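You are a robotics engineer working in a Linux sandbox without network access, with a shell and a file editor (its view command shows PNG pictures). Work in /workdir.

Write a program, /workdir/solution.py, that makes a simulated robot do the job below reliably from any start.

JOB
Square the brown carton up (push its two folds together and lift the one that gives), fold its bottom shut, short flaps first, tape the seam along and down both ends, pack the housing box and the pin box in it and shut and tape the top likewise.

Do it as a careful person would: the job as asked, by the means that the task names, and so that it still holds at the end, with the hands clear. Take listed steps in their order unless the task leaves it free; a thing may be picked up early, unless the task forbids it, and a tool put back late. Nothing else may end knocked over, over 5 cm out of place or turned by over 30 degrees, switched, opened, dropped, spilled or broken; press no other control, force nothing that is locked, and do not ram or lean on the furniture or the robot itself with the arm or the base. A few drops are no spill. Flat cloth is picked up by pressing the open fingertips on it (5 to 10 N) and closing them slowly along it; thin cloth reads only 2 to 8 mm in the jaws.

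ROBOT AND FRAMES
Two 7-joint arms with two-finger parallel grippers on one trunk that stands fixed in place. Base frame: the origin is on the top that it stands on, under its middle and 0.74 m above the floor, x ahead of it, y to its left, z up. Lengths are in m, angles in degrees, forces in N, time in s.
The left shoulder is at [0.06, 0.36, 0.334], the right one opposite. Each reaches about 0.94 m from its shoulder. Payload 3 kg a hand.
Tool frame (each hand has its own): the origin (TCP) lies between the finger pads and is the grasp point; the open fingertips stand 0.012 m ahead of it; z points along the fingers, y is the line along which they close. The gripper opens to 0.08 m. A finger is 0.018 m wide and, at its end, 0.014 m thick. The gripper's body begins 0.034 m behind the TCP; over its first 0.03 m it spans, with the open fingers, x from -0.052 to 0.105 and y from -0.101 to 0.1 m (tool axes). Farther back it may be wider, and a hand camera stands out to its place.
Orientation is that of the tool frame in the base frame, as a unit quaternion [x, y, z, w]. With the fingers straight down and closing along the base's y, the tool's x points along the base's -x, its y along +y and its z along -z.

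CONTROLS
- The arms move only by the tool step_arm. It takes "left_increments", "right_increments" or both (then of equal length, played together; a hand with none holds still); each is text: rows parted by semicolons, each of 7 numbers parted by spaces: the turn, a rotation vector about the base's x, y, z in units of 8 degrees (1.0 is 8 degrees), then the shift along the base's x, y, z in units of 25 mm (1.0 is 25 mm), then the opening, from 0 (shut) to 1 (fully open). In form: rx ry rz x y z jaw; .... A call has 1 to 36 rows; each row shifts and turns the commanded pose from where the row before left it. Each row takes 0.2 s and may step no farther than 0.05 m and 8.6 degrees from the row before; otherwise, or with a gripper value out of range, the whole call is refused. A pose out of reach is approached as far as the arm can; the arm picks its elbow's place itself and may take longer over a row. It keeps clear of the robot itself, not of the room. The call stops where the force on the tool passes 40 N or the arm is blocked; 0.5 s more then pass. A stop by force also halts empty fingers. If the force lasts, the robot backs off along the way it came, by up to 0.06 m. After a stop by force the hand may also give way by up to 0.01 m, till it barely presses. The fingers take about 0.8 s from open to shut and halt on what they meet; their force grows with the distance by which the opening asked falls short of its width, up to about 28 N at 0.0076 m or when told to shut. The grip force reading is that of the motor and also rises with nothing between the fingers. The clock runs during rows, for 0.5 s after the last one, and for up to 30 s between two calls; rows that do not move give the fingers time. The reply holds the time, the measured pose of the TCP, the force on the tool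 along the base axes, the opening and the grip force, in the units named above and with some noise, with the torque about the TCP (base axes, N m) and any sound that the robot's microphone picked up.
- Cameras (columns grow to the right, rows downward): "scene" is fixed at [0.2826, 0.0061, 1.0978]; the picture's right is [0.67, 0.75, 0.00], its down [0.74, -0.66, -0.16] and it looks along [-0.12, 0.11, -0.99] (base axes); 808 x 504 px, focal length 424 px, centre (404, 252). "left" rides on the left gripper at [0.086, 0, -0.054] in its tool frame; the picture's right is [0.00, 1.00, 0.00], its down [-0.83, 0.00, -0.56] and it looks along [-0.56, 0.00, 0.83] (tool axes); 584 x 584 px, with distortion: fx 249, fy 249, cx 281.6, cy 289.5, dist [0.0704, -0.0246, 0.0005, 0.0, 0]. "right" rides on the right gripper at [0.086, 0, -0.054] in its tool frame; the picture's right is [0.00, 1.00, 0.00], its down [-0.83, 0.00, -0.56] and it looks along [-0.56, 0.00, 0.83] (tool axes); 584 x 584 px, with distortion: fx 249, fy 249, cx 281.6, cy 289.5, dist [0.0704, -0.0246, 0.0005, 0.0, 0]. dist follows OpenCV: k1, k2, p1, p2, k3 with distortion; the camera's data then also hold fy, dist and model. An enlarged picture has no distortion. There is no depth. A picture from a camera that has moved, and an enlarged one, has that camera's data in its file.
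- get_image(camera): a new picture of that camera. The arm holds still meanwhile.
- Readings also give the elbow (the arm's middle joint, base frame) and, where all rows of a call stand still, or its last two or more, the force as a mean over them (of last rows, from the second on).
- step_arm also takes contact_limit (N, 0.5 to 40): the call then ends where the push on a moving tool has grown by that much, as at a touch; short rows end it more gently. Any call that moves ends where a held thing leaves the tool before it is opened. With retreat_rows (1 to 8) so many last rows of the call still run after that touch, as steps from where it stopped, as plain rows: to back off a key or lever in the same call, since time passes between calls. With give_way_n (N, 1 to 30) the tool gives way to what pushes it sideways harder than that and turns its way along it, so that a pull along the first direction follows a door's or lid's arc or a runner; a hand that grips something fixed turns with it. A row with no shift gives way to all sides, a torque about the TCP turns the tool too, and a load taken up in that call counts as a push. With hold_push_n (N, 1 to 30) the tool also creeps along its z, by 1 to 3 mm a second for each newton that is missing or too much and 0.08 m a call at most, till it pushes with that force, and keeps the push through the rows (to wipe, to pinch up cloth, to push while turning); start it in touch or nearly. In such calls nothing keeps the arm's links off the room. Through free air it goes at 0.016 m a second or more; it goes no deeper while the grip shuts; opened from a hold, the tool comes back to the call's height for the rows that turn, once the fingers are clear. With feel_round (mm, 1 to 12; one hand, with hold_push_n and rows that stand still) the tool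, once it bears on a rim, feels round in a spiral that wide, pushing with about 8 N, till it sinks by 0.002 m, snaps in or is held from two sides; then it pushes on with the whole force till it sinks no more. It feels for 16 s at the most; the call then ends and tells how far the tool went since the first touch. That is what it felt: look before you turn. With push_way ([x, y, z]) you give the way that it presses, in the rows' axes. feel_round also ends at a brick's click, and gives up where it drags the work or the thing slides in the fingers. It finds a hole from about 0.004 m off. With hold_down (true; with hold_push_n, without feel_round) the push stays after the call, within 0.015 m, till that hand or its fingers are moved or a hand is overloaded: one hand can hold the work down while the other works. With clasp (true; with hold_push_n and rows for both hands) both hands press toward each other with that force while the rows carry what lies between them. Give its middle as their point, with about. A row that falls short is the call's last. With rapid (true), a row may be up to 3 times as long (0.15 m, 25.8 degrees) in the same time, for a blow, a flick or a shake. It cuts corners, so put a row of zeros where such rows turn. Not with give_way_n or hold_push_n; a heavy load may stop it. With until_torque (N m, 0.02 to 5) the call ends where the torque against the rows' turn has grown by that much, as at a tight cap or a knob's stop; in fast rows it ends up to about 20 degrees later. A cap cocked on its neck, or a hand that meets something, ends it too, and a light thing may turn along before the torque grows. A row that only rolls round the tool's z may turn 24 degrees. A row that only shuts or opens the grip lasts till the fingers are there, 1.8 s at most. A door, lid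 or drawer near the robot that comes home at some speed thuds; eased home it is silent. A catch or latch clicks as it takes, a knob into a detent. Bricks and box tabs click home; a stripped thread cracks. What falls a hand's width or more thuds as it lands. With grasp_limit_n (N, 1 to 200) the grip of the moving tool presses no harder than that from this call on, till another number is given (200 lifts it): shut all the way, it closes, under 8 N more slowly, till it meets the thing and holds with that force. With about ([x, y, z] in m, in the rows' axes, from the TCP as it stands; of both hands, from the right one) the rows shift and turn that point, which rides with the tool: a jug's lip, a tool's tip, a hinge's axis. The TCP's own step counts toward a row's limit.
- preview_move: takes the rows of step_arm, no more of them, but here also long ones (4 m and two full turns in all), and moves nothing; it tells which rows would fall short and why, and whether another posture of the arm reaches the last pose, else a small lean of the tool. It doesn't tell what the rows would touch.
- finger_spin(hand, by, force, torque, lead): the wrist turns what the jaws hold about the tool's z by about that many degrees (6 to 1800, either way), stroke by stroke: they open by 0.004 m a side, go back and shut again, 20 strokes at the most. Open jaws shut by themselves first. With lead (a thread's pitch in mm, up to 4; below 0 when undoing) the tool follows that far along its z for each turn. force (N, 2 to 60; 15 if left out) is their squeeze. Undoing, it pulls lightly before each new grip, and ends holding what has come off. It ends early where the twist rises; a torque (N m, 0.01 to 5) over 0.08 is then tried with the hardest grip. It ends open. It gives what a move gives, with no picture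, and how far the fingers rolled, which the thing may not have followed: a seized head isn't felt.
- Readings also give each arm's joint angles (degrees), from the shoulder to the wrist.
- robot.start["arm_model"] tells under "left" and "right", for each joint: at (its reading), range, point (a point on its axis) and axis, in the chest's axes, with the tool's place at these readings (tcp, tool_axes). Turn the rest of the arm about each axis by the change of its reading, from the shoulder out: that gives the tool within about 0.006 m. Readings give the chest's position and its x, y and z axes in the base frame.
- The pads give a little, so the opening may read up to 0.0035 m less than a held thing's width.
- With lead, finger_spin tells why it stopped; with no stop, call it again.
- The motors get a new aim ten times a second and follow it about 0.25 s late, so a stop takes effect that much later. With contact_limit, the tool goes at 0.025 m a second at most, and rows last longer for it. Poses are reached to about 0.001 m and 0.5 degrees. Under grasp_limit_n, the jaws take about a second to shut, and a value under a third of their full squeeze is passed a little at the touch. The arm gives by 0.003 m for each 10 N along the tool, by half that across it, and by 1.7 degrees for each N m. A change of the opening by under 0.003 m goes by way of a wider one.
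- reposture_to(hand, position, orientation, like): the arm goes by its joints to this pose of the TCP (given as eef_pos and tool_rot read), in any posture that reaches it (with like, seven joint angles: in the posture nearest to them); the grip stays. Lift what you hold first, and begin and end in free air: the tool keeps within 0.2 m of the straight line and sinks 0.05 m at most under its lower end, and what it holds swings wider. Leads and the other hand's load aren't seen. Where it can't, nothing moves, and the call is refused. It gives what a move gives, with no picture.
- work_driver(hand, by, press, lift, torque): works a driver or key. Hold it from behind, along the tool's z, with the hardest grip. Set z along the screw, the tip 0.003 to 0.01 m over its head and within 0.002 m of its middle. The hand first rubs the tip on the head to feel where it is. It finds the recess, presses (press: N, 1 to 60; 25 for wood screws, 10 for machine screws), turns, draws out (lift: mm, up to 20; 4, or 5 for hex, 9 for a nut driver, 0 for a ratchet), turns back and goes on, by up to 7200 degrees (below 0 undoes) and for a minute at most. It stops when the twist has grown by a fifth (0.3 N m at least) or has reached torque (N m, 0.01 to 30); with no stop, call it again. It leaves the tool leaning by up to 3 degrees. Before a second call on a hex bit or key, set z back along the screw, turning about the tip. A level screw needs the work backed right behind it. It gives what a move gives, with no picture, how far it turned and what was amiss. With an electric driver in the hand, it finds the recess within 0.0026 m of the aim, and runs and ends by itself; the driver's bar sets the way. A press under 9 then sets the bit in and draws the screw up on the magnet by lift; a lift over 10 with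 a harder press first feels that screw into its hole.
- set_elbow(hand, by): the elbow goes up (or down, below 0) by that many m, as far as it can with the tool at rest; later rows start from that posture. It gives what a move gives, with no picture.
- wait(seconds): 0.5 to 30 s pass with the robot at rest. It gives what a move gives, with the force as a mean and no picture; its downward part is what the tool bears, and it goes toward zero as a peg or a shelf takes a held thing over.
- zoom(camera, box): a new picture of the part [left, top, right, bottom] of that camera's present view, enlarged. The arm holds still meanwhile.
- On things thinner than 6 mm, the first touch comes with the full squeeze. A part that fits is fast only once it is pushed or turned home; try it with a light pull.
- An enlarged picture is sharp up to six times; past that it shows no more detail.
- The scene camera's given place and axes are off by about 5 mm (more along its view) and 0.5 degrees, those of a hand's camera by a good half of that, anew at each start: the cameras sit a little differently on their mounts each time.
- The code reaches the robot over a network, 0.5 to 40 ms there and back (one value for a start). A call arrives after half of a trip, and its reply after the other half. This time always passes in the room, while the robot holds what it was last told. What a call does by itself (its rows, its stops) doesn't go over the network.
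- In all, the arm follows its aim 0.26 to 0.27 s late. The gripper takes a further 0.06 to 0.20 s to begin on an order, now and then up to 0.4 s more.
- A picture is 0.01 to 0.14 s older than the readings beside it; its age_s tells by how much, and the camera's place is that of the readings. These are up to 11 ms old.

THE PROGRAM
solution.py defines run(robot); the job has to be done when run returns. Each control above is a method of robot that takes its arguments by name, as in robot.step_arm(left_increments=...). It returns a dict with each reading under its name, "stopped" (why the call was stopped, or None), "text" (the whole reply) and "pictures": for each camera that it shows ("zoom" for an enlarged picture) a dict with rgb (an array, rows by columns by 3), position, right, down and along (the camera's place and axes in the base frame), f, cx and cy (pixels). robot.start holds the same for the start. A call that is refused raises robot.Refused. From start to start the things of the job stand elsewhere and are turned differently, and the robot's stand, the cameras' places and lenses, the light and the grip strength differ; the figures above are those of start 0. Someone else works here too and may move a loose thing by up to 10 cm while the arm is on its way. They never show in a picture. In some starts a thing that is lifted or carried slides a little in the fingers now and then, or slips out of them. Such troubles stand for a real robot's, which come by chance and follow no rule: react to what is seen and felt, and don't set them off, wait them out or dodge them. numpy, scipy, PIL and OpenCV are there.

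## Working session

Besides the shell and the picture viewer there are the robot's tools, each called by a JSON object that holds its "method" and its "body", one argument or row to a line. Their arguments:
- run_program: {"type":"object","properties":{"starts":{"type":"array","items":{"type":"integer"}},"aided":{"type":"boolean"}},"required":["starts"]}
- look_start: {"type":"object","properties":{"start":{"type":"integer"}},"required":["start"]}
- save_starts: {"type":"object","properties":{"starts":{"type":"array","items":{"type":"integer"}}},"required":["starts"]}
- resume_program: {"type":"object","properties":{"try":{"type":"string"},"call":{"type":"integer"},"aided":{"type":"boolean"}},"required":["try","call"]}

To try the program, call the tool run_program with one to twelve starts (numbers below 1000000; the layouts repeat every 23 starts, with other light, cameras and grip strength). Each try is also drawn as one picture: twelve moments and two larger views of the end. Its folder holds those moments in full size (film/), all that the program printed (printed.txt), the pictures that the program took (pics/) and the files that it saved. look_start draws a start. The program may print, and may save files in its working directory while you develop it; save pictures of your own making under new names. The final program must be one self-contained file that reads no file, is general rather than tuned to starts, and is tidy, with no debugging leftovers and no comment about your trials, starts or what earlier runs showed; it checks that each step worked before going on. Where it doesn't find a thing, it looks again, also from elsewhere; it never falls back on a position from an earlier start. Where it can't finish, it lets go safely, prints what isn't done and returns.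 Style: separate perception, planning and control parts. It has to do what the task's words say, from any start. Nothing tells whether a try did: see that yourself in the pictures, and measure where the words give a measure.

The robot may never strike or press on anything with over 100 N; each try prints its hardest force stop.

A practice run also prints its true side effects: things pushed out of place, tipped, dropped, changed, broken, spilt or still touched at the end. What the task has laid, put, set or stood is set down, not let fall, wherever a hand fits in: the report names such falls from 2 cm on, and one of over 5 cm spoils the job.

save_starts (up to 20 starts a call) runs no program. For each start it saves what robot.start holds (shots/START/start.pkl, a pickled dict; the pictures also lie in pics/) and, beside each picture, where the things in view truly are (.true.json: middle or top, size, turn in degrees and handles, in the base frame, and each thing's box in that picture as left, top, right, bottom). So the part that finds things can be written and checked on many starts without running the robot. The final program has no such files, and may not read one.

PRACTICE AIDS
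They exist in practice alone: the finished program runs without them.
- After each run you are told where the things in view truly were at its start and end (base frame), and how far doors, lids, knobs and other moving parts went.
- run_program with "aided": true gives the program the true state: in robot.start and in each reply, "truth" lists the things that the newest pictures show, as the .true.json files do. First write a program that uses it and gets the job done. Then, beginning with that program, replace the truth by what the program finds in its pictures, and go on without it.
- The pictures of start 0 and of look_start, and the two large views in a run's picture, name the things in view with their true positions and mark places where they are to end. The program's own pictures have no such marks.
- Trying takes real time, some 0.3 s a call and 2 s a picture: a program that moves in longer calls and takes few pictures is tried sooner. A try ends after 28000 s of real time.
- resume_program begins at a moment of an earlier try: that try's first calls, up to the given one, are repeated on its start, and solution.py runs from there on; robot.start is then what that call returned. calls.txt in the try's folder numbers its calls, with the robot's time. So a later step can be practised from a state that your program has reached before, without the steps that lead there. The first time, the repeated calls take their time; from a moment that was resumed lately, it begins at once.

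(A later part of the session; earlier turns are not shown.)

```bash
cd /workdir && cat src/e_ways.py src/b_shapes.py
```

```text
# ======================================================================================
# Planning: the ways of the tool
# ======================================================================================

OFF_CENTRE = 0.026                       # the hand with its camera is centred this far from the tool
HOVER = 0.016                            # from this height on, a held thing is lowered by feel
CREASE_JAWS = 0.07
TAIL = 0.047                             # the tape runs this far down the ends
LAST_SLOPE = 141                         # of the gun on the last wall: its blade just clears that


def hand_down(place, camera_side):
    return pose(place, axes(-Z, camera_side))


def raised(tool, height):
    return moved(tool, Z * height)


def box_ways(frame, size, goal, height, narrow=False):
    """Ways to take a box by its long sides and set it on a goal: look, grip, lift, bring, lower, leave.

    Where it is `narrow`, it is the hand with its camera that is centred on the goal. Deep down
    there, the box is set on one edge, so that the wrist stays over the flaps.
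    """
    ways, grip = [], hand_down((0.04 - size[0] / 2, 0, size[2] - 0.006), X)
    tilts = (8, -8) if narrow and goal[2, 3] < 0.02 else (0,)
    for flip, goal_flip, tilt in itertools.product((0, 180), (0, 180), tilts):
        pick, tilted = frame @ flat_pose(0, 0, flip) @ grip, pose(Z * size[1] / 2 * sin(abs(tilt)), turn(X, tilt))
        put = goal @ tilted @ flat_pose(0, 0, goal_flip) @ (hand_down((-OFF_CENTRE, 0, grip[2, 3]), X) if narrow else grip)
        over = raised(put, height - goal[2, 3])
        ways.append([raised(pick, 0.14), pick, raised(pick, height), over, put, raised(over, 0.03)])
    return ways


def drag_way(press, frames, lift=0.07):
    """The tool comes down on a thing at `press` (in the thing's frame) and takes it through the frames."""
    tools = [frame @ press for frame in frames]
    return [raised(tools[0], lift), *tools, raised(tools[-1], lift)]


def slide_ways(frame, size, goal):
    """Shut fingertips on a box slide it to a goal. The wrist leans forward, away from the post and the arms' feet."""
    spots = [frame[:2, 3] + frame[:2, 0] * size[0] * part for part in (0, 0.3, -0.3)]
    return [drag_way(press_pose(*spot, size[2], yaw, lean, turn(Z, toward) @ X), [pose(), pose(goal[:3, 3] - frame[:3, 3])])
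            for spot, yaw, lean, toward in itertools.product(spots, range(0, 360, 90), (20, 36), (0, 45, -45))]


def align_ways(arm, side, frames):
    """One of two shut hands on the flat carton. They take it through the frames and don't turn themselves."""
    spots = [carry_points(frame, vec(0.04, arm * 0.15 - side * 0.03, 0))[:2] for frame in frames]
    return [drag_way(press_pose(0, 0, 3 * BOARD, yaw), [pose((*spot, 0)) for spot in spots]) for yaw in (90, 270)]


def slid(opening):
    """The tube is slid toward the middle of the table while its far fold rises."""
    return Y * 0.06 * np.clip((opening - 30) / 50, 0, 1)


def stop_pose(opening, squeeze):
    """The hand that backs the near fold, in the frame of a tube whose far fold is on the left.

    It draws back as the wall beside it rises, till its body bears on that wall.
    """
    height = 0.014 + 0.03 * np.clip((opening - 55) / 30, 0, 1)
    back = FINGER_HALF_WIDTH
    if opening > 30:
        back = max(back, 0.052 + (BOARD - (height + 0.03) * cos(opening)) / sin(opening))
    return hand_down(vec(0.02, -LENGTH / 2 - back + squeeze, height) + slid(opening), -Y)


def lift_pose(opening, squeeze):
    """The shut hand that lifts the far fold, in the same frame. It swings round as the fold rises."""
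    lean, swing = 33, 80 * np.clip((opening - 15) / 65, 0, 1)
    to_wrist = X * cos(swing) - Y * sin(swing)
    rotation = axes(-to_wrist * sin(lean) - Z * cos(lean), -to_wrist)
    y, z = tube_section(opening)[2] + (BOARD * sin(opening) - squeeze - 0.002 * cos(opening), 0.002)
    beside = 0.012 * cos(swing) + FINGER_HALF_WIDTH / cos(lean) * sin(swing)
    place = vec(0.046 - 0.014 * cos(swing) + 0.016 * sin(swing), y + beside, max(z, 0.0136))
    return pose(place - rotation[:, 2] * 0.004 + slid(opening), rotation)


def clasp_pose(arm, centre, roll, lean, lean_to=0, gap=0.0):
    """Shut fingertips on an end wall, opposite `centre` (a pose).

    The wrist leans off the wall's normal, forward (`lean_to` 0) or upward (90). At roll 0
    the camera is on top, and a positive roll brings the carton's front end up.
    """
    toward = vec(cos(lean_to), 0, sin(lean_to))
    rotation = turn(np.cross(toward, Y), lean) @ axes(Y, Z) @ turn(Z, -roll)
    normal = rotation[1]
    corner = (FINGER_HALF_WIDTH * abs(normal[0]) + FINGER_THICKNESS * abs(normal[1])) / normal[2]
    place = -Y * (LENGTH / 2 + BOARD + gap) - rotation[:, 2] * (FINGER_TIP + corner)
    return centre @ mirrored(pose(place, rotation), -arm)


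def on_flap(radius, bend):
    """A point of a flap's outer face, in its hinge's frame."""
    return turn(X, -bend) @ vec(0, -BOARD, radius)


def edge_ways(carton, flap, bends):
    """The shut fingertips ride on the flap's free edge and lead it round its hinge.

    The hand fits between the upright long flaps only lengthwise and beside their middle.
    """
    hinge = carton.frame @ carton.hinge(flap)
    if flap in SHORT_FLAPS:
        hands = [hand_down(-camera * OFF_CENTRE - Y * 0.005, camera) for camera in (X, -X)]
    else:
        hands = [hand_down(X * along - Y * 0.003, -Y) for along in (0, 0.04, -0.04)]
    lag = Y * 0.004 / 90 * (flap in LONG_FLAPS)
    return [[hinge @ moved(hand, on_flap(FLAP, bend) + Z * FINGER_TIP - lag * bend) for bend in bends] for hand in hands]


def crease_ways(carton, flap):
    """One open finger takes a sprung short flap down inside, while the other passes outside."""
    hinge = carton.frame @ carton.hinge(flap)
    points = [on_flap(0.062, bend) - Y * (CREASE_JAWS / 2 + FINGER_THICKNESS) for bend in range(40, 91, 10)]
    points += [on_flap(0.048, bend) - Y * CREASE_JAWS / 2 for bend in (102, 114, 126, 138)]
    return [[hinge @ hand_down(point - camera * OFF_CENTRE + Z * FINGER_TIP, camera) for point in points]
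            for camera in (X, -X)]


def press_pose(x, y, top, yaw, lean=0, lean_to=Y):
    """Fingertips on a thing's top, the camera `yaw` from +y, the wrist leaning toward `lean_to`."""
    rotation = turn(np.cross(Z, lean_to), lean) @ turn(Z, yaw) @ axes(-Z, Y)
    corner = np.abs(rotation[2, :2]) @ (FINGER_HALF_WIDTH, FINGER_THICKNESS)
    return pose(vec(x, y, top + corner) - rotation[:, 2] * FINGER_TIP, rotation)


def hold_spots():
    """Distance from the seam and height over the top of a spot near a long flap's edge, as that is shut."""
    spots = [on_flap(0.072, bend) for bend in np.linspace(SPRUNG, 90, 10)]
    return [(WIDTH / 2 - spot[1], spot[2] - BOARD) for spot in spots]


def hold_ways(carton):
    """Open fingers astride the seam take a spot of each long flap down. The spots lie `stagger` before and behind y.

    With its camera underneath (0), the hand can't lean as far as with the camera on top.
    """
    ways = []
    hands = [(0, 0, 0), (0, 0, 180), (0.007, 15, 0), (0.007, 15, 180), (0.007, 25, 0), (0.016, 25, 0), (0.016, 30, 180)]
    for (stagger, lean, camera), y in itertools.product(hands, (-0.025, -0.05, -0.075)):
        skews = [(np.degrees(np.arctan2(stagger, aside)), height) for aside, height in hold_spots()]
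        way = [carton.frame @ press_pose(0, y, carton.top + height, skew + camera, lean, turn(Z, skew) @ Y) for skew, height in skews]
        ways.append([raised(way[-1], 0.09), raised(way[0], 0.02), *way])
    return ways


def backstop_ways(carton):
    """Open fingers come down from high up on the taped end of the carton, behind the gun."""
    presses = [carton.frame @ press_pose(x, y, carton.top, yaw, lean, -X) for x, y in ((-0.04, 0.04), (-0.015, 0.07))
               for yaw, lean in ((0, 0), (180, 0), (90, 20), (270, 20), (270, 30))]
    return [[moved(press, start), press] for press in presses for start in ((0, 0, 0.2), (-0.035, 0, 0.2), (0, -0.05, 0.2))]


def gun_grip(twist=0):
    """The tool in the gun's frame, next to the roll. The camera's mount lies on the handle, so the gun cannot tip.

    A hard push can still `twist` the handle between the fingers.
    """
    return pose((-0.034, -0.015, -0.009), turn(Z, twist) @ axes(turn(Y, -13) @ -Z, -X))


def gun_way(frame):
    """Down to the lying gun's handle."""
    pick = raised(frame, GUN_HALF_THICKNESS) @ gun_grip()
    return [raised(pick, 0.052), pick]


def gun_pose(y, z, slope):
    """The upright gun in the carton's frame: its roller at (y, z), its handle `slope` up from +y."""
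    rotation = axes(X, -Y * cos(slope) - Z * sin(slope))
    return pose(vec(0, y, z) - rotation @ ROLLER, rotation)


def tape_legs(carton, grip, last_slope=LAST_SLOPE):
    """The tool's way for each leg of a run of tape, from the +y end to the -y end."""
    def leg(*stations):
        stations = np.array(stations, float) + (0, carton.top, 0)
        fine = [stations[0]]
        for start, end in zip(stations, stations[1:]):
            fine += list(np.linspace(start, end, int(abs(end[2] - start[2]) / 3) + 2)[1:])
        return [carton.frame @ gun_pose(*station) @ grip for station in fine]

    edge, r = LENGTH / 2 + BOARD, ROLLER_RADIUS
    wall = edge + r
    stiffer = (0, 0.0022, 0.003, 0.0022, 0)      # the wrist gives less while the roller is right under it
    return {"near": leg((wall + 0.02, -TAIL, 47), (wall + 0.008, -TAIL, 47)),
            "up": leg((wall, -TAIL, 47), (wall, -0.02, 47), (wall, 0, 54)),
            "over": leg((wall, 0, 54), (wall, r, 57), (edge + 0.004, r + 0.006, 60), (edge - 0.003, r + 0.006, 62)),
            "lock": leg((edge - 0.003, r, 62), (edge - 0.03, r, 66)),
            "along": leg(*np.linspace((edge - 0.03, r, 66), (0.02 - edge, r, 136), 5) + np.outer(stiffer, Y)),
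            "end": leg((0.02 - edge, r, 136), (0.007 - edge, r, 137)),
            "round": leg((0.007 - edge, r, 137), (-edge, r + 0.005, 138), (-wall, r, 140), (-wall - 0.004, -0.01, LAST_SLOPE)),
            "down": leg((-wall, -0.01, last_slope), (-wall, -TAIL, last_slope)),
            "cut": leg((-wall, -TAIL, last_slope), (-wall, -TAIL, last_slope - 8), (-wall - 0.004, -TAIL, last_slope - 16)),
            "away": leg((-wall - 0.004, -TAIL, last_slope - 16), (-wall - 0.025, -TAIL + 0.01, last_slope - 16))}


def gun_load(grip):
    return np.c_[carry_points(np.linalg.inv(grip), GUN_SPHERES[:, :3]), GUN_SPHERES[:, 3]]


@dataclass
class TapePlan:
    gun: Option
    holder: Option
    backstop: Option

    @property
    def score(self):
        scores = [min(option.score, 1) for option in (self.gun, self.holder, self.backstop)]
        return min(scores) + 0.05 * np.mean(scores)


def plan_taping(room, arm, carton, grip):
    """Postures for the gun's arm, and for the other one as it holds the carton at each end, or None."""
    legs = tape_legs(carton, grip)
    room = Room({**room.joints, -arm: REST}, {arm: gun_load(grip), -arm: NO_LOAD},
                {**room.blocks, CARTON: [Block.around(*board) for board in carton.shut.boards()]})
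    way = sum(legs.values(), [])
    counts = np.cumsum([len(subdivide(leg, *FINE)) - 1 for leg in legs.values()])
    locked, at_end = (counts[list(legs).index(name)] for name in ("lock", "along"))

    guns = [gun for gun in options(room, arm, way, (CARTON,), spacing=4) if gun.score > 0]
    if not guns:
        return None
    holders, backstops = ([option for way in ways for option in options(room, -arm, way, (CARTON,)) if option.score > 0]
                          for ways in (hold_ways(carton), backstop_ways(carton)))

    def beside(helpers, gun_path):
        def scores(joints):
            return np.minimum(room.with_arm(arm, gun_path[::-6]).clearance(-arm, joints, (CARTON,)) / 0.03, 1)

        at_work = np.minimum(scores(np.array([helper.path[-1] for helper in helpers])), [helper.score for helper in helpers])
        return max((replace(helpers[i], score=min(at_work[i], scores(np.linspace(*helpers[i].path[[0, -1]], 8)).min()))
                    for i in np.argsort(-at_work, kind="stable")[:40]), key=lambda helper: helper.score)

    plans = [TapePlan(gun, beside(holders, gun.path[:locked + 3]), beside(backstops, gun.path[at_end:]))
             for gun in guns[:8] if holders and backstops]
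    return max(plans, key=lambda plan: plan.score, default=None)
# ======================================================================================
# The things' shapes: each is a list of convex solids, given by their corners
# ======================================================================================

GUN, CARTON = "tape gun", "carton"

LENGTH, WIDTH, BOARD, FLAP = 0.24, 0.17, 0.004, 0.086      # the carton, between its hinges
SHORT_HINGE, LONG_HINGE = 0.047, 0.0505                     # from the walls' middle
OPEN_END, SHUT_END = LONG_HINGE + FLAP, LONG_HINGE + BOARD
UPRIGHT_MIDDLE = SHUT_END - 0.002                           # the shut bottom gives a little
SHORT_FLAPS, LONG_FLAPS = ("+y", "-y"), ("+x", "-x")
SPRUNG, CREASED = 46, 95                                    # where a flap rests once folded level, and once pinched
FOLDED = 35                                                 # a flap bent less than this has not been down

BOX_SIZE = {"housing box": vec(0.125, 0.054, 0.03), "pin box": vec(0.085, 0.056, 0.04)}
BOX_COLOUR = {"housing box": "blue", "pin box": "green"}

LEAFLET_WIDTH, LEAFLET_HEIGHT, LEAFLET_LEAN = 0.42, 0.3, 28

# The gun's frame: x toward its nose, z up as it lies, the origin at half its thickness.
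GUN_HALF_THICKNESS = 0.029
ROLLER, ROLLER_RADIUS = vec(0.1415, -0.049, 0), 0.012
ROLL, ROLL_RADIUS = vec(0.0375, 0.011, 0), 0.0535
HANDLE = cuboid((-0.152, -0.026, -0.015), (-0.018, -0.004, 0.015))
GUN_SPHERES = np.array([[x, -0.015, 0, 0.02] for x in (-0.135, -0.1, -0.07)]
                       + [[*ROLL + 0.028 * vec(cos(a), sin(a), 0), 0.031] for a in range(0, 360, 60)]
                       + [[0.1, -0.03, 0, 0.03], [*ROLLER, 0.025]])


def tube_section(opening):
    """Hinges (y, z) of the carton on its long wall: near fold, foot, far fold, shoulder."""
    rise = WIDTH * vec(cos(opening), sin(opening))
    near, foot = vec(-LENGTH / 2, BOARD), vec(LENGTH / 2, BOARD)
    return np.array([near, foot, foot + rise, near + rise])


def tube_shape(opening, side):
    """The carton on its long wall, with the fold that gives on the given side."""
    hinges, slant = tube_section(opening), vec(sin(opening), -cos(opening)) / 4
    outward = BOARD * np.array([(0, -1), slant, (0, 1), -slant])
    corners = np.vstack([hinges + outward, np.roll(hinges, -1, 0) + outward])
    return [np.array([[x, side * y, z] for x in (-OPEN_END, OPEN_END) for y, z in corners])]


@dataclass
class Carton:
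    """The carton on end. Its seam runs along its y, and `bends` are those of the upper flaps."""
    x: float
    y: float
    yaw: float
    middle: float                        # height of the walls' middle
    shear: float = 0.0
    bends: dict = field(default_factory=lambda: dict.fromkeys(SHORT_FLAPS + LONG_FLAPS, 0.0))

    @property
    def frame(self):
        return flat_pose(self.x, self.y, self.yaw)

    @property
    def top(self):
        return self.middle + SHUT_END

    @property
    def shut(self):
        return replace(self, bends=dict.fromkeys(self.bends, 90.0))

    def hinge(self, flap):
        """A flap's hinge in the carton's frame: x runs along it, y points into the carton."""
        sign, across = (1 if flap[0] == "+" else -1), turn(Z, self.shear) @ X
        if flap in SHORT_FLAPS:
            return pose(sign * Y * LENGTH / 2 + Z * (self.middle + SHORT_HINGE), axes(Z, -sign * across))
        return pose(sign * across * WIDTH / 2 + Z * (self.middle + LONG_HINGE), axes(Z, sign * Y))

    def boards(self):
        """The four walls, then the four upper flaps: each as a frame and its corners in that frame."""
        walls, flaps = [], []
        for flap, bend in self.bends.items():
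            hinge = self.frame @ self.hinge(flap)
            half = (WIDTH if flap in SHORT_FLAPS else LENGTH) / 2
            walls.append((hinge, cuboid((-half, -BOARD, -hinge[2, 3]), (half, 0, 0))))
            flaps.append((hinge @ pose(rotation=turn(X, -bend)), cuboid((0.002 - half, -BOARD, 0), (half - 0.002, 0, FLAP))))
        return walls + flaps

    def shape(self):
        solids = [carry_points(*board) for board in self.boards()]
        return [np.vstack(solids[:4])] + solids[4:]


def box_shape(size):
    return [cuboid(size * (-0.5, -0.5, 0), size * (0.5, 0.5, 1))]


def gun_shape():
    rim = [ROLL + ROLL_RADIUS * vec(cos(a), sin(a), 0) + Z * z for a in range(0, 360, 15) for z in (-0.024, 0.024)]
    return [HANDLE, np.array(rim)]
```

```bash
cd /workdir && cat dev/gunroutes.py dev/gunshow.py; ls /tmp/gr_* ; cat dev/faults.py dev/faultwrap.py
```

```text
"""collects the gun's travels of dry runs: (room, arm, goal) -> /tmp/gr_LAYOUT.pkl"""
import sys,copy,pickle,dry,main
from main import *
T=main.Rig.travel
def travel(s,arm,goal):
    if len(s.room.loads[arm]): got.append((copy.deepcopy(s.room),arm,np.array(goal)))
    return T(s,arm,goal)
dry.FRig.travel=travel
for k in sys.argv[1].split(','):
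    got=[]; dry.dry(int(k)); pickle.dump(got,open(f'/tmp/gr_{k}.pkl','wb'))
import sys,pickle,glob,time; sys.path.insert(0,'/workdir/dev')
from main import *
import cv2
fs=sorted(glob.glob('/tmp/gr_*.pkl')); im=np.full((330*2,700*2,3),255,np.uint8); cols=[(0,0,255),(0,160,0),(255,0,0),(200,0,200)]
for f in fs:
    for i,(room,arm,goal) in enumerate(pickle.load(open(f,'rb'))):
        t=time.time(); path=route(room,arm,goal); t=time.time()-t
        if not path: print(f,i,'NONE'); continue
        Q=np.vstack([np.linspace(a,b,int(np.abs(a-b).max()/2)+2) for a,b in zip([room.joints[arm],*path],path)])
        G=np.array([tool_pose(arm,q)@np.linalg.inv(gun_grip()) for q in Q]); P=G[:,:3,3]; ds=np.linalg.norm(np.diff(P,axis=0),axis=1); dq=np.abs(np.diff(Q,axis=0)).max(1)
        print(f[8:-4],i,'corners',len(path),'len %.2f deg %3.0f zmax %.2f zmean %.2f xmax %.2f ymax %.2f gap %.3f t %.1f'%(ds.sum(),dq.sum(),P[:,2].max(),(P[1:,2]*dq).sum()/dq.sum(),P[:,0].max(),np.abs(P[:,1]).max(),room.clearance(arm,Q[5:-5]).min(),t))
        ox=350+700*(arm<0)
        for u,oy in((0,300),(2,630)): cv2.polylines(im,[np.c_[ox-P[:,1]*380,oy-P[:,u]*380].astype(np.int32)],False,cols[i],1)
for ox in(350,1050):
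    for oy in(300,630):
        for v in np.arange(0,0.71,0.1): cv2.line(im,(ox-340,int(oy-v*380)),(ox+340,int(oy-v*380)),(225,225,225) if abs(v-0.3)>0.01 else (120,120,120),1)
        for y in(-0.6,-0.3,0,0.3,0.6): cv2.line(im,(int(ox-y*380),oy),(int(ox-y*380),oy-270),(225,225,225),1)
cv2.imwrite('/workdir/view/a.png',im)
/tmp/gr_0.pkl
/tmp/gr_13.pkl
/tmp/gr_20.pkl
/tmp/gr_3.pkl
/tmp/gr_4.pkl
/tmp/gr_7.pkl
"""practice only: lets a held thing fall after so many metres of carrying, and reports it as a slip."""
import os,re,sys,numpy as np
import drive,main
from main import *
class Faulty:
    def __init__(s,robot,plan):
        s._r=robot; s.start=robot.start; s.Refused=robot.Refused; s.plan=dict(plan); s.held=None; s.gone=0
    def drop(s,arm):
        job=drive.JOB[0]; h=ARM_NAME[arm]; o=min(job.rig.opening(arm)+0.014,0.08)/0.08
        r=s._r.step_arm(**{h+'_increments':'; '.join(['0 0 0 0 0 0 %.3f'%o]*6)}); print('   FAULT dropped',s.held,'at',r[h+'_eef_pos'],r['text'].split('\n')[-1][:100])
        r=s._r.step_arm(**{h+'_increments':'; '.join(['0 0 0 0 0 0 0']*5)}); r=dict(r); r['stopped']='the held thing left the tool'
        del s.plan[s.held]; s.held=None; drive.P.n+=2; return r
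    def __getattr__(s,name):
        f=getattr(s._r,name)
        def call(**kw):
            job=drive.JOB[0]; arm=job.side
            if arm is None or name not in('step_arm','reposture_to'): return f(**kw)
            h=ARM_NAME[arm]; rig=job.rig; now=None
            if job.holds_gun(): now='gun'
            elif job.carton and job.carton.middle<0.1 and len(job.stack)<2 and rig.jaws[arm]==0 and rig.opening(arm)>0.028: now=('first','second')[len(job.stack)]
            if now!=s.held: s.held,s.gone=now,0
            if now not in s.plan: return f(**kw)
            left=s.plan[now]-s.gone
            if name=='reposture_to' and kw['hand']==h:
                line=np.linspace(job.room.joints[arm],kw['like'],30); T=[tool_pose(arm,q) for q in line]
                d=np.r_[0,np.cumsum([np.linalg.norm(a[:3,3]-b[:3,3]) for a,b in zip(T,T[1:])])]
                if d[-1]<left: r=f(**kw); s.gone+=d[-1]; return r
                i=max(int(np.searchsorted(d,left)),2); f(hand=h,position=T[i][:3,3].tolist(),like=line[i].tolist(),orientation=Rotation.from_matrix(T[i][:3,:3]).as_quat().tolist())
                return s.drop(arm)
            if name=='step_arm' and h+'_increments' in kw:
                rows=kw[h+'_increments'].split(';'); d=np.cumsum([0.025*np.linalg.norm([float(x) for x in r.split()[3:6]]) for r in rows])
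                if d[-1]<left: r=f(**kw); s.gone+=d[-1]; return r
                f(**{h+'_increments':';'.join(rows[:int(np.searchsorted(d,left))+1])}); return s.drop(arm)
            return f(**kw)
        return call
def layout(robot,among):
    import pickle
    def off(k):
        d=pickle.load(open(f'/workdir/shots/{k}/start.pkl','rb')); return sum(np.abs(np.subtract(d[h],robot.start[h])).sum() for h in('left_eef_pos','right_eef_pos'))
    return min(among,key=off)
import sys; sys.path.insert(0,'/workdir/dev'); import drive, faults
PLANS={0:dict(gun=.10,first=.30),1:dict(gun=.15,second=.30),6:dict(gun=.22,first=.40),7:dict(gun=.32,second=.48),8:dict(gun=.12,first=.47),16:dict(gun=.18,second=.60),
       2:dict(gun=.10,second=.36),3:dict(gun=.15,first=.34),4:dict(gun=.22,second=.44),5:dict(gun=.32,first=.55),9:dict(gun=.12,second=.54),12:dict(gun=.18,first=.25)}
def run(robot):
    drive.quiet(faults.Faulty(robot,PLANS[faults.layout(robot,PLANS)]),verbose=True,until=9)
```

```bash
cd /workdir && python3 dev/gunshow.py; ls -la view/a.png
```

```text
0 0 corners 4 len 0.82 deg 197 zmax 0.26 zmean 0.18 xmax 0.29 ymax 0.69 gap 0.023 t 0.6
0 1 corners 4 len 1.40 deg 211 zmax 0.35 zmean 0.26 xmax 0.40 ymax 0.72 gap -0.019 t 6.0
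0 2 corners 6 len 1.21 deg 231 zmax 0.19 zmean 0.13 xmax 0.31 ymax 0.70 gap 0.015 t 1.2
0 3 corners 4 len 1.43 deg 280 zmax 0.27 zmean 0.20 xmax 0.35 ymax 0.74 gap -0.024 t 5.0
13 0 corners 5 len 2.02 deg 321 zmax 0.55 zmean 0.38 xmax 0.54 ymax 0.61 gap 0.012 t 10.4
13 1 corners 3 len 0.89 deg 213 zmax 0.32 zmean 0.14 xmax 0.26 ymax 0.74 gap 0.022 t 4.5
13 2 corners 2 len 2.65 deg 215 zmax 0.65 zmean 0.33 xmax 0.93 ymax 0.84 gap 0.032 t 11.5
13 3 corners 5 len 0.80 deg 251 zmax 0.23 zmean 0.14 xmax 0.27 ymax 0.64 gap -0.001 t 2.7
20 0 corners 4 len 0.62 deg 186 zmax 0.21 zmean 0.14 xmax 0.30 ymax 0.64 gap 0.023 t 1.8
20 1 corners 3 len 1.22 deg 223 zmax 0.32 zmean 0.22 xmax 0.41 ymax 0.56 gap 0.006 t 6.7
20 2 corners 6 len 0.81 deg 214 zmax 0.19 zmean 0.13 xmax 0.31 ymax 0.63 gap 0.015 t 2.7
20 3 corners 4 len 1.43 deg 220 zmax 0.42 zmean 0.30 xmax 0.37 ymax 0.54 gap -0.022 t 5.8
3 0 corners 4 len 1.72 deg 272 zmax 0.41 zmean 0.22 xmax 0.48 ymax 0.62 gap 0.023 t 6.8
3 1 corners 2 len 0.68 deg 226 zmax 0.32 zmean 0.15 xmax 0.37 ymax 0.61 gap 0.002 t 3.6
3 2 corners 5 len 1.47 deg 317 zmax 0.29 zmean 0.19 xmax 0.46 ymax 0.47 gap 0.022 t 7.3
3 3 corners 6 len 0.64 deg 200 zmax 0.23 zmean 0.14 xmax 0.40 ymax 0.57 gap -0.014 t 0.9
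4 0 corners 4 len 1.88 deg 224 zmax 0.42 zmean 0.29 xmax 0.57 ymax 0.80 gap 0.019 t 8.6
4 1 corners 2 len 0.67 deg 169 zmax 0.32 zmean 0.19 xmax 0.33 ymax 0.65 gap 0.025 t 0.6
4 2 corners 3 len 1.78 deg 255 zmax 0.46 zmean 0.31 xmax 0.61 ymax 0.67 gap 0.020 t 8.3
4 3 corners 3 len 0.65 deg 183 zmax 0.23 zmean 0.15 xmax 0.34 ymax 0.65 gap -0.016 t 0.4
7 0 corners 4 len 0.62 deg 186 zmax 0.21 zmean 0.14 xmax 0.30 ymax 0.64 gap 0.023 t 1.6
7 1 corners 3 len 1.22 deg 223 zmax 0.32 zmean 0.22 xmax 0.41 ymax 0.56 gap 0.006 t 7.7
7 2 corners 6 len 0.81 deg 214 zmax 0.19 zmean 0.13 xmax 0.31 ymax 0.63 gap 0.015 t 3.3
7 3 corners 4 len 1.43 deg 220 zmax 0.42 zmean 0.30 xmax 0.37 ymax 0.54 gap -0.022 t 6.1
-rw-r--r-- 1 agent agent 54548 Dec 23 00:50 view/a.png
```

```bash
cd /workdir && grep -l "held thing left" runs/*/calls.txt runs/*/log.txt 2>/dev/null | head -40; cat dev/lg.py; ls runs/107_start141 | head -30; head -5 runs/107_start141/calls.txt
```

```text
runs/076_start15/log.txt
runs/077_start6/log.txt
runs/081_start25/log.txt
runs/081_start27/log.txt
runs/081_start30/log.txt
runs/081_start38/log.txt
runs/089_start30/log.txt
runs/089_start38/log.txt
runs/089_start63/log.txt
runs/091_start34/log.txt
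runs/091_start39/log.txt
runs/091_start47/log.txt
runs/100_start105/log.txt
runs/100_start118/log.txt
runs/101_start33/log.txt
runs/101_start35/log.txt
runs/101_start48/log.txt
runs/101_start74/log.txt
runs/106_start26/log.txt
runs/106_start32/log.txt
runs/106_start37/log.txt
runs/106_start41/log.txt
runs/106_start42/log.txt
runs/106_start43/log.txt
runs/106_start44/log.txt
runs/107_start132/log.txt
runs/107_start135/log.txt
runs/107_start137/log.txt
runs/107_start138/log.txt
runs/107_start141/log.txt
runs/107_start143/log.txt
runs/107_start146/log.txt
runs/107_start148/log.txt
runs/107_start149/log.txt
runs/107_start153/log.txt
runs/107_start160/log.txt
runs/108_start0/log.txt
runs/108_start16/log.txt
runs/108_start2/log.txt
runs/108_start3/log.txt
import sys,glob,re
d=sorted(glob.glob(f'/workdir/runs/{sys.argv[1]}*'))[0]; a,b=(int(x) for x in sys.argv[2:4]) if len(sys.argv)>3 else (0,99999); n=0
for l in open(d+'/log.txt'):
    m=re.match(r'   \[(\d+)',l) or re.search(r'call (\d+)',l)
    if m: n=int(m.group(1))
    if not a<=n<=b: continue
    if len(sys.argv)<4 and re.match(r'   \[\d+\] [lr] p',l) and 'limit at' not in l and 'slip' not in l and 'left the' not in l and 'reach' not in l: continue
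    l=l.rstrip()
    if 'q' not in sys.argv: l=re.sub(r' q\[[^\]]*\]','',l)
    for x,y in (("the force on the tool changed by as much as was asked; the commanded pose now lies on the row's line, as far along as the tool got",'TOUCH'),("(the readings are from after the stop); the commanded pose is now the measured one",''),("'hold_push_n'",'push'),("'contact_limit'",'lim'),(', ',','),('the force on the tool passed its limit at','FORCE'),('REFUSED reposture_to it found no way there; nothing moved','REFUSED')): l=l.replace(x,y)
    print(re.sub(r'(?<![0-9])0[.]','.',l.strip())[:250])
calls.txt
film
film.png
fit_0160.pkl
fit_0183.pkl
fit_0185.pkl
fit_0195.pkl
fit_0212.pkl
fit_0224.pkl
fit_0241.pkl
fit_0255.pkl
fit_0269.pkl
fit_0271.pkl
fit_0283.pkl
fit_0293.pkl
fit_0404.pkl
fit_0425.pkl
fit_0435.pkl
fit_0445.pkl
fit_0455.pkl
fit_0479.pkl
fit_0481.pkl
fit_0499.pkl
fit_0517.pkl
fit_0536.pkl
fit_0539.pkl
fit_0561.pkl
fit_0563.pkl
fit_0574.pkl
fit_0591.pkl
1 2.0 s step_arm
2 3.5 s reposture_to
3 6.1 s reposture_to
4 7.8 s reposture_to
5 7.8 s get_image
```

```bash
cd /workdir && grep -n "slipped out" runs/*/log.txt | grep -v "^runs/108" | cut -c1-170; grep -n "slipped out\|FAULT" runs/108_start3/log.txt | cut -c1-200
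```

```text
runs/076_start15/log.txt:176:While trying to fold the bottom's short flaps: a thing slipped out of the fingers.
runs/076_start15/log.txt:187:While trying to fold the bottom's short flaps: a thing slipped out of the fingers.
runs/106_start43/log.txt:216:While trying to tape the bottom: a thing slipped out of the fingers.
runs/107_start137/log.txt:19:While trying to set the boxes aside: a thing slipped out of the fingers.
runs/107_start141/log.txt:341:While trying to pack the boxes: a thing slipped out of the fingers.
runs/107_start141/log.txt:358:While trying to pack the boxes: a thing slipped out of the fingers.
runs/107_start148/log.txt:361:While trying to pack the boxes: a thing slipped out of the fingers.
231:   FAULT dropped gun at [0.333, -0.5527, 0.0896] chest axes: [[1.0, 0.0, 0.0001], [0.0, 1.0, 0.0], [-0.0001, 0.0, 1.0]]
233:While trying to tape the bottom: a thing slipped out of the fingers.
313:While trying to tape the bottom: a thing slipped out of the fingers.
```

```bash
cd /workdir && for x in "106_start43 216" "107_start137 19" "107_start141 341" "107_start141 358" "107_start148 361" "108_start3 313"; do set -- $x; echo "== $1"; sed -n "$(($2-6)),$(($2))p" runs/$1/log.txt | sed 's/ q\[[^]]*\]//' | cut -c1-230; done
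```

```text
== 106_start43
   [312] l p[0.1164, 0.5574, 0.0252] F[-0.2, 0.0, 0.3] o0.0604 r p[0.2021, -0.0015, 0.2005] F[0.0, -3.4, 12.3] o0.0253 q[-34, 67, 102, 151, -68, 76, -156] {'contact_limit': 6}
   [313] l p[0.1177, 0.5581, 0.0182] F[1.2, 0.4, 2.2] o0.0604 r p[0.2021, -0.0015, 0.2005] F[-0.4, -1.1, 9.5] o0.0253 q[-34, 67, 102, 151, -68, 76, -156] {'contact_limit': 3} stopped in row 11 (left hand): the force on the tool ch
   [314] l p[0.1179, 0.5578, 0.0182] F[0.8, 1.1, 2.5] o0.0221 T-0.12 M[0.2, 1.0, 2.5] g36 r p[0.2018, -0.0014, 0.2005] F[-0.5, -2.6, 11.7] o0.0253 M[-0.2, -2.4, 11.6] q[-34, 67, 102, 151, -68, 76, -156] 
   [315] l p[0.1168, 0.5578, 0.0724] F[-0.2, -0.1, -4.5] o0.0221 T0.11 g36 r p[0.2018, -0.0013, 0.2005] F[0.2, -4.0, 12.0] o0.0253 q[-34, 67, 102, 151, -68, 76, -156] 
   [316] r p[0.202, -0.0013, 0.2005] F[-0.2, -2.5, 9.1] rp
   [317] r p[0.202, -0.0013, 0.2005] F[-0.7, -2.5, 12.0] rp stopped (left hand): the held thing left the tool; the commanded pose is now the measured one
While trying to tape the bottom: a thing slipped out of the fingers.
== 107_start137
   [40|pic9] find_box [0.203, -0.113, 133.939] a0.24 v1.00 | 
   [40|pic9] find_box [0.176, -0.092, 144.083] a0.77 v1.00 | 
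   [41] l p[0.2203, -0.1246, 0.0799] F[0.1, 0.3, -0.6] o0.076 
   [42] l p[0.2215, -0.1267, 0.0228] F[0.8, -0.2, 0.3] o0.076 {'contact_limit': 6}
   [43] l p[0.2216, -0.1267, 0.0229] F[0.3, 0.6, 0.0] o0.0525 T-0.02 M[-0.0, 0.0, 0.0] g34 
   [44] l p[0.2235, -0.217, 0.0688] F[0.4, 0.1, -0.6] o0.0 T-0.01 g24  stopped in row 24 (left hand): the held thing left the tool; the commanded pose is now the measured one
While trying to set the boxes aside: a thing slipped out of the fingers.
== 107_start141
   [487|pic43] find_box [0.213, 0.267, 1.798] a0.79 v1.00 | 
   [487] plan right 0.38 [65, 31, 7, 101, -5, 48, 74]
   [488] r p[0.2722, 0.2709, 0.0798] F[-0.5, 0.2, 1.1] o0.0763 
   [489] r p[0.2726, 0.2697, 0.0236] F[0.3, -0.1, 0.4] o0.0763 {'contact_limit': 6}
   [490] r p[0.2727, 0.2697, 0.0236] F[0.5, 0.4, 0.1] o0.0516 T-0.01 M[-0.0, -0.1, 0.2] g40 
   [491] r p[0.274, 0.27, 0.1525] F[0.4, 1.4, 1.3] o0.0 T-0.03 g33  stopped in row 11 (right hand): the held thing left the tool; the commanded pose is now the measured one
While trying to pack the boxes: a thing slipped out of the fingers.
== 107_start141
   [505|pic45] find_box [0.222, 0.268, 181.681] a0.76 v1.00 | 
   [505] plan right 0.35 [65, 31, 7, 100, -5, 49, 74]
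   [506] r p[0.2825, 0.2711, 0.0797] F[0.7, -0.1, -0.1] o0.0763 
   [507] r p[0.2812, 0.2712, 0.0246] F[-0.1, 0.6, 0.8] o0.0763 {'contact_limit': 6}
   [508] r p[0.2811, 0.2717, 0.0246] F[0.2, -0.3, 0.5] o0.0513 T0.03 M[-0.1, -0.0, 0.1] g42 
   [509] r p[0.2811, 0.2722, 0.1199] F[0.4, 0.5, 1.9] o0.0 T-0.01 g28  stopped in row 8 (right hand): the held thing left the tool; the commanded pose is now the measured one
While trying to pack the boxes: a thing slipped out of the fingers.
== 107_start148
   [523|pic45] find_box [0.282, 0.367, 180.788] a0.76 v1.00 | 
   [523] plan right 0.41 [35, 82, 86, 66, -81, 90, -79]
   [524] r p[0.2626, 0.3673, 0.0889] F[0.1, -0.6, 0.0] o0.0754 
   [525] r p[0.2645, 0.365, 0.0344] F[-0.1, 0.1, -0.6] o0.0754 {'contact_limit': 6}
   [526] r p[0.2644, 0.365, 0.0344] F[0.7, 0.1, 0.3] o0.0558 T-0.01 M[0.1, 0.0, 0.1] g29 
   [527] r p[0.264, 0.3673, 0.1762] F[-0.1, 0.1, 0.7] o0.0003 T0.0 g22  stopped in row 12 (right hand): the held thing left the tool; the commanded pose is now the measured one
While trying to pack the boxes: a thing slipped out of the fingers.
== 108_start3
   [412] l p[0.1504, -0.0045, 0.2007] F[-0.1, 3.5, 12.3] o0.0501 r p[0.1621, -0.2993, 0.2753] F[-1.0, -8.6, -3.2] o0.022 T-1.28 g44 q[-2, -14, 2, 160, 16, 115, -44] {'hold_push_n': np.float64(8.5)} heard: rip, rip
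   [413] l p[0.1504, -0.0045, 0.2007] F[-0.5, 4.2, 11.7] o0.0501 M[0.9, 4.3, 11.8] r p[0.1621, -0.2993, 0.2753] F[-0.1, -7.6, -3.7] o0.022 T-1.26 M[-0.5, -7.7, -3.8] g45 q[-2, -14, 2, 160, 16, 115, -44] {'hold_push_n': np.float64(
   [414] l p[0.1503, -0.0046, 0.2007] F[0.2, 4.0, 11.7] o0.0501 M[0.8, 4.1, 11.7] r p[0.1646, -0.2614, 0.3016] F[-0.2, -4.3, -3.4] o0.022 T-0.86 M[-0.1, -4.0, -3.3] g44 q[1, -19, 8, 158, 22, 119, -24] {'hold_push_n': np.float64(8.
   [415] l p[0.1503, -0.0046, 0.2007] F[1.4, 3.6, 11.9] o0.0501 r p[0.1631, -0.28, 0.3115] F[-0.4, 0.3, -3.9] o0.022 T-0.21 g44 q[-1, -21, 6, 158, 19, 121, -26] 
   [416] l p[0.1491, -0.0046, 0.3986] F[0.3, -0.1, 0.4] o0.0501 
   [423] reposture_to heard: thud, thud, thud stopped (right hand): the held thing left the tool; the commanded pose is now the measured one
While trying to tape the bottom: a thing slipped out of the fingers.
```

```bash
cd /workdir && cp -r src src_ctx19a && sed -n 1,252p src/a_base.py | grep -n "^def \|^class \|^[A-Z_, ]* = " | head -80 && cat dev/ed.py dev/d2.sh
```

```text
18:class Trouble(Exception):
22:class Blocked(Trouble):
26:class Slipped(Trouble):
34:X, Y, Z = np.eye(3)
35:MIRROR = np.diag([1.0, -1.0, 1.0, 1.0])
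38:def vec(*values):
42:def cos(angle):
46:def sin(angle):
50:def wrap(angle, period=360):
54:def turn(axis, angle):
58:def axes(z, x):
66:def pose(place=(0, 0, 0), rotation=np.eye(3)):
72:def flat_pose(x, y, yaw):
76:def yaw_of(frame):
80:def moved(frame, shift):
84:def carry_points(frame, points):
88:def mirrored(frame, side):
93:def difference(start, end):
99:def steps_between(start, end, stride, swing):
104:def subdivide(way, stride, swing):
114:def cuboid(low, high):
122:LEFT, RIGHT = 1, -1                      # an arm is named by its side; -arm is the other one
123:ARM_NAME = {LEFT: "left", RIGHT: "right"}
124:SHOULDER = vec(0.06, -0.36, 0.334)       # of the right arm; the left one is its mirror image
125:JOINT_LOW = vec(-164, -99, -164, 6, -164, -33, -209)
126:JOINT_HIGH = vec(164, 99, 164, 174, 164, 179, 119)
127:UPPER_ARM, ELBOW_STEP, FOREARM, WRIST_STEP, TOOL_LENGTH = 0.316, 0.0825, 0.384, 0.088, 0.207
128:REST = vec(0, -40, 0, 100, 0, 80, -20)   # high above the table, out of the other arm's way
129:JAW_SPAN, FINGER_TIP, FINGER_THICKNESS, FINGER_HALF_WIDTH = 0.08, 0.012, 0.014, 0.009
132:HAND_SPHERES = np.array([[0, y, -0.066, 0.034] for y in (-0.068, -0.034, 0, 0.034, 0.068)]
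135:BASE_SPHERES = np.array([[x, y, z, r] for y in (-0.36, 0.36) for x, z, r in (
137:POST_SPHERES = np.array([[0, 0, 0.03, 0.055], [0, 0, 0.08, 0.055], [0.03, 0, 0.14, 0.035],
140:WEB, ELBOW, FORE, WRIST, HAND, LOAD = 5, 7, 9, 14, 20, 31      # where these parts begin in an arm's list of spheres
141:NO_LOAD = np.zeros((0, 4))
144:def _about(axis, radians):
154:class Chain:
176:def tool_pose(arm, joints):
181:def arm_spheres(arm, joints, load=NO_LOAD):
200:def joint_margin(joints):
204:def postures(arm, tool, spacing=10):
237:def follow(arm, starts, poses):
def sub(f,*pairs):
    p='/workdir/'+f; s=open(p).read()
    for a,b in zip(pairs[::2],pairs[1::2]):
        assert s.count(a)>=1,('missing',a)
        s=s.replace(a,b)
    open(p,'w').write(s)
cd /workdir; python3 dev/build.py; cd dev; export OMP_NUM_THREADS=1 OPENBLAS_NUM_THREADS=1
(python3 dry.py $1 $3 > /tmp/a.txt 2>&1 & python3 dry.py $2 $3 > /tmp/b.txt 2>&1; wait); cat /tmp/a.txt /tmp/b.txt
```

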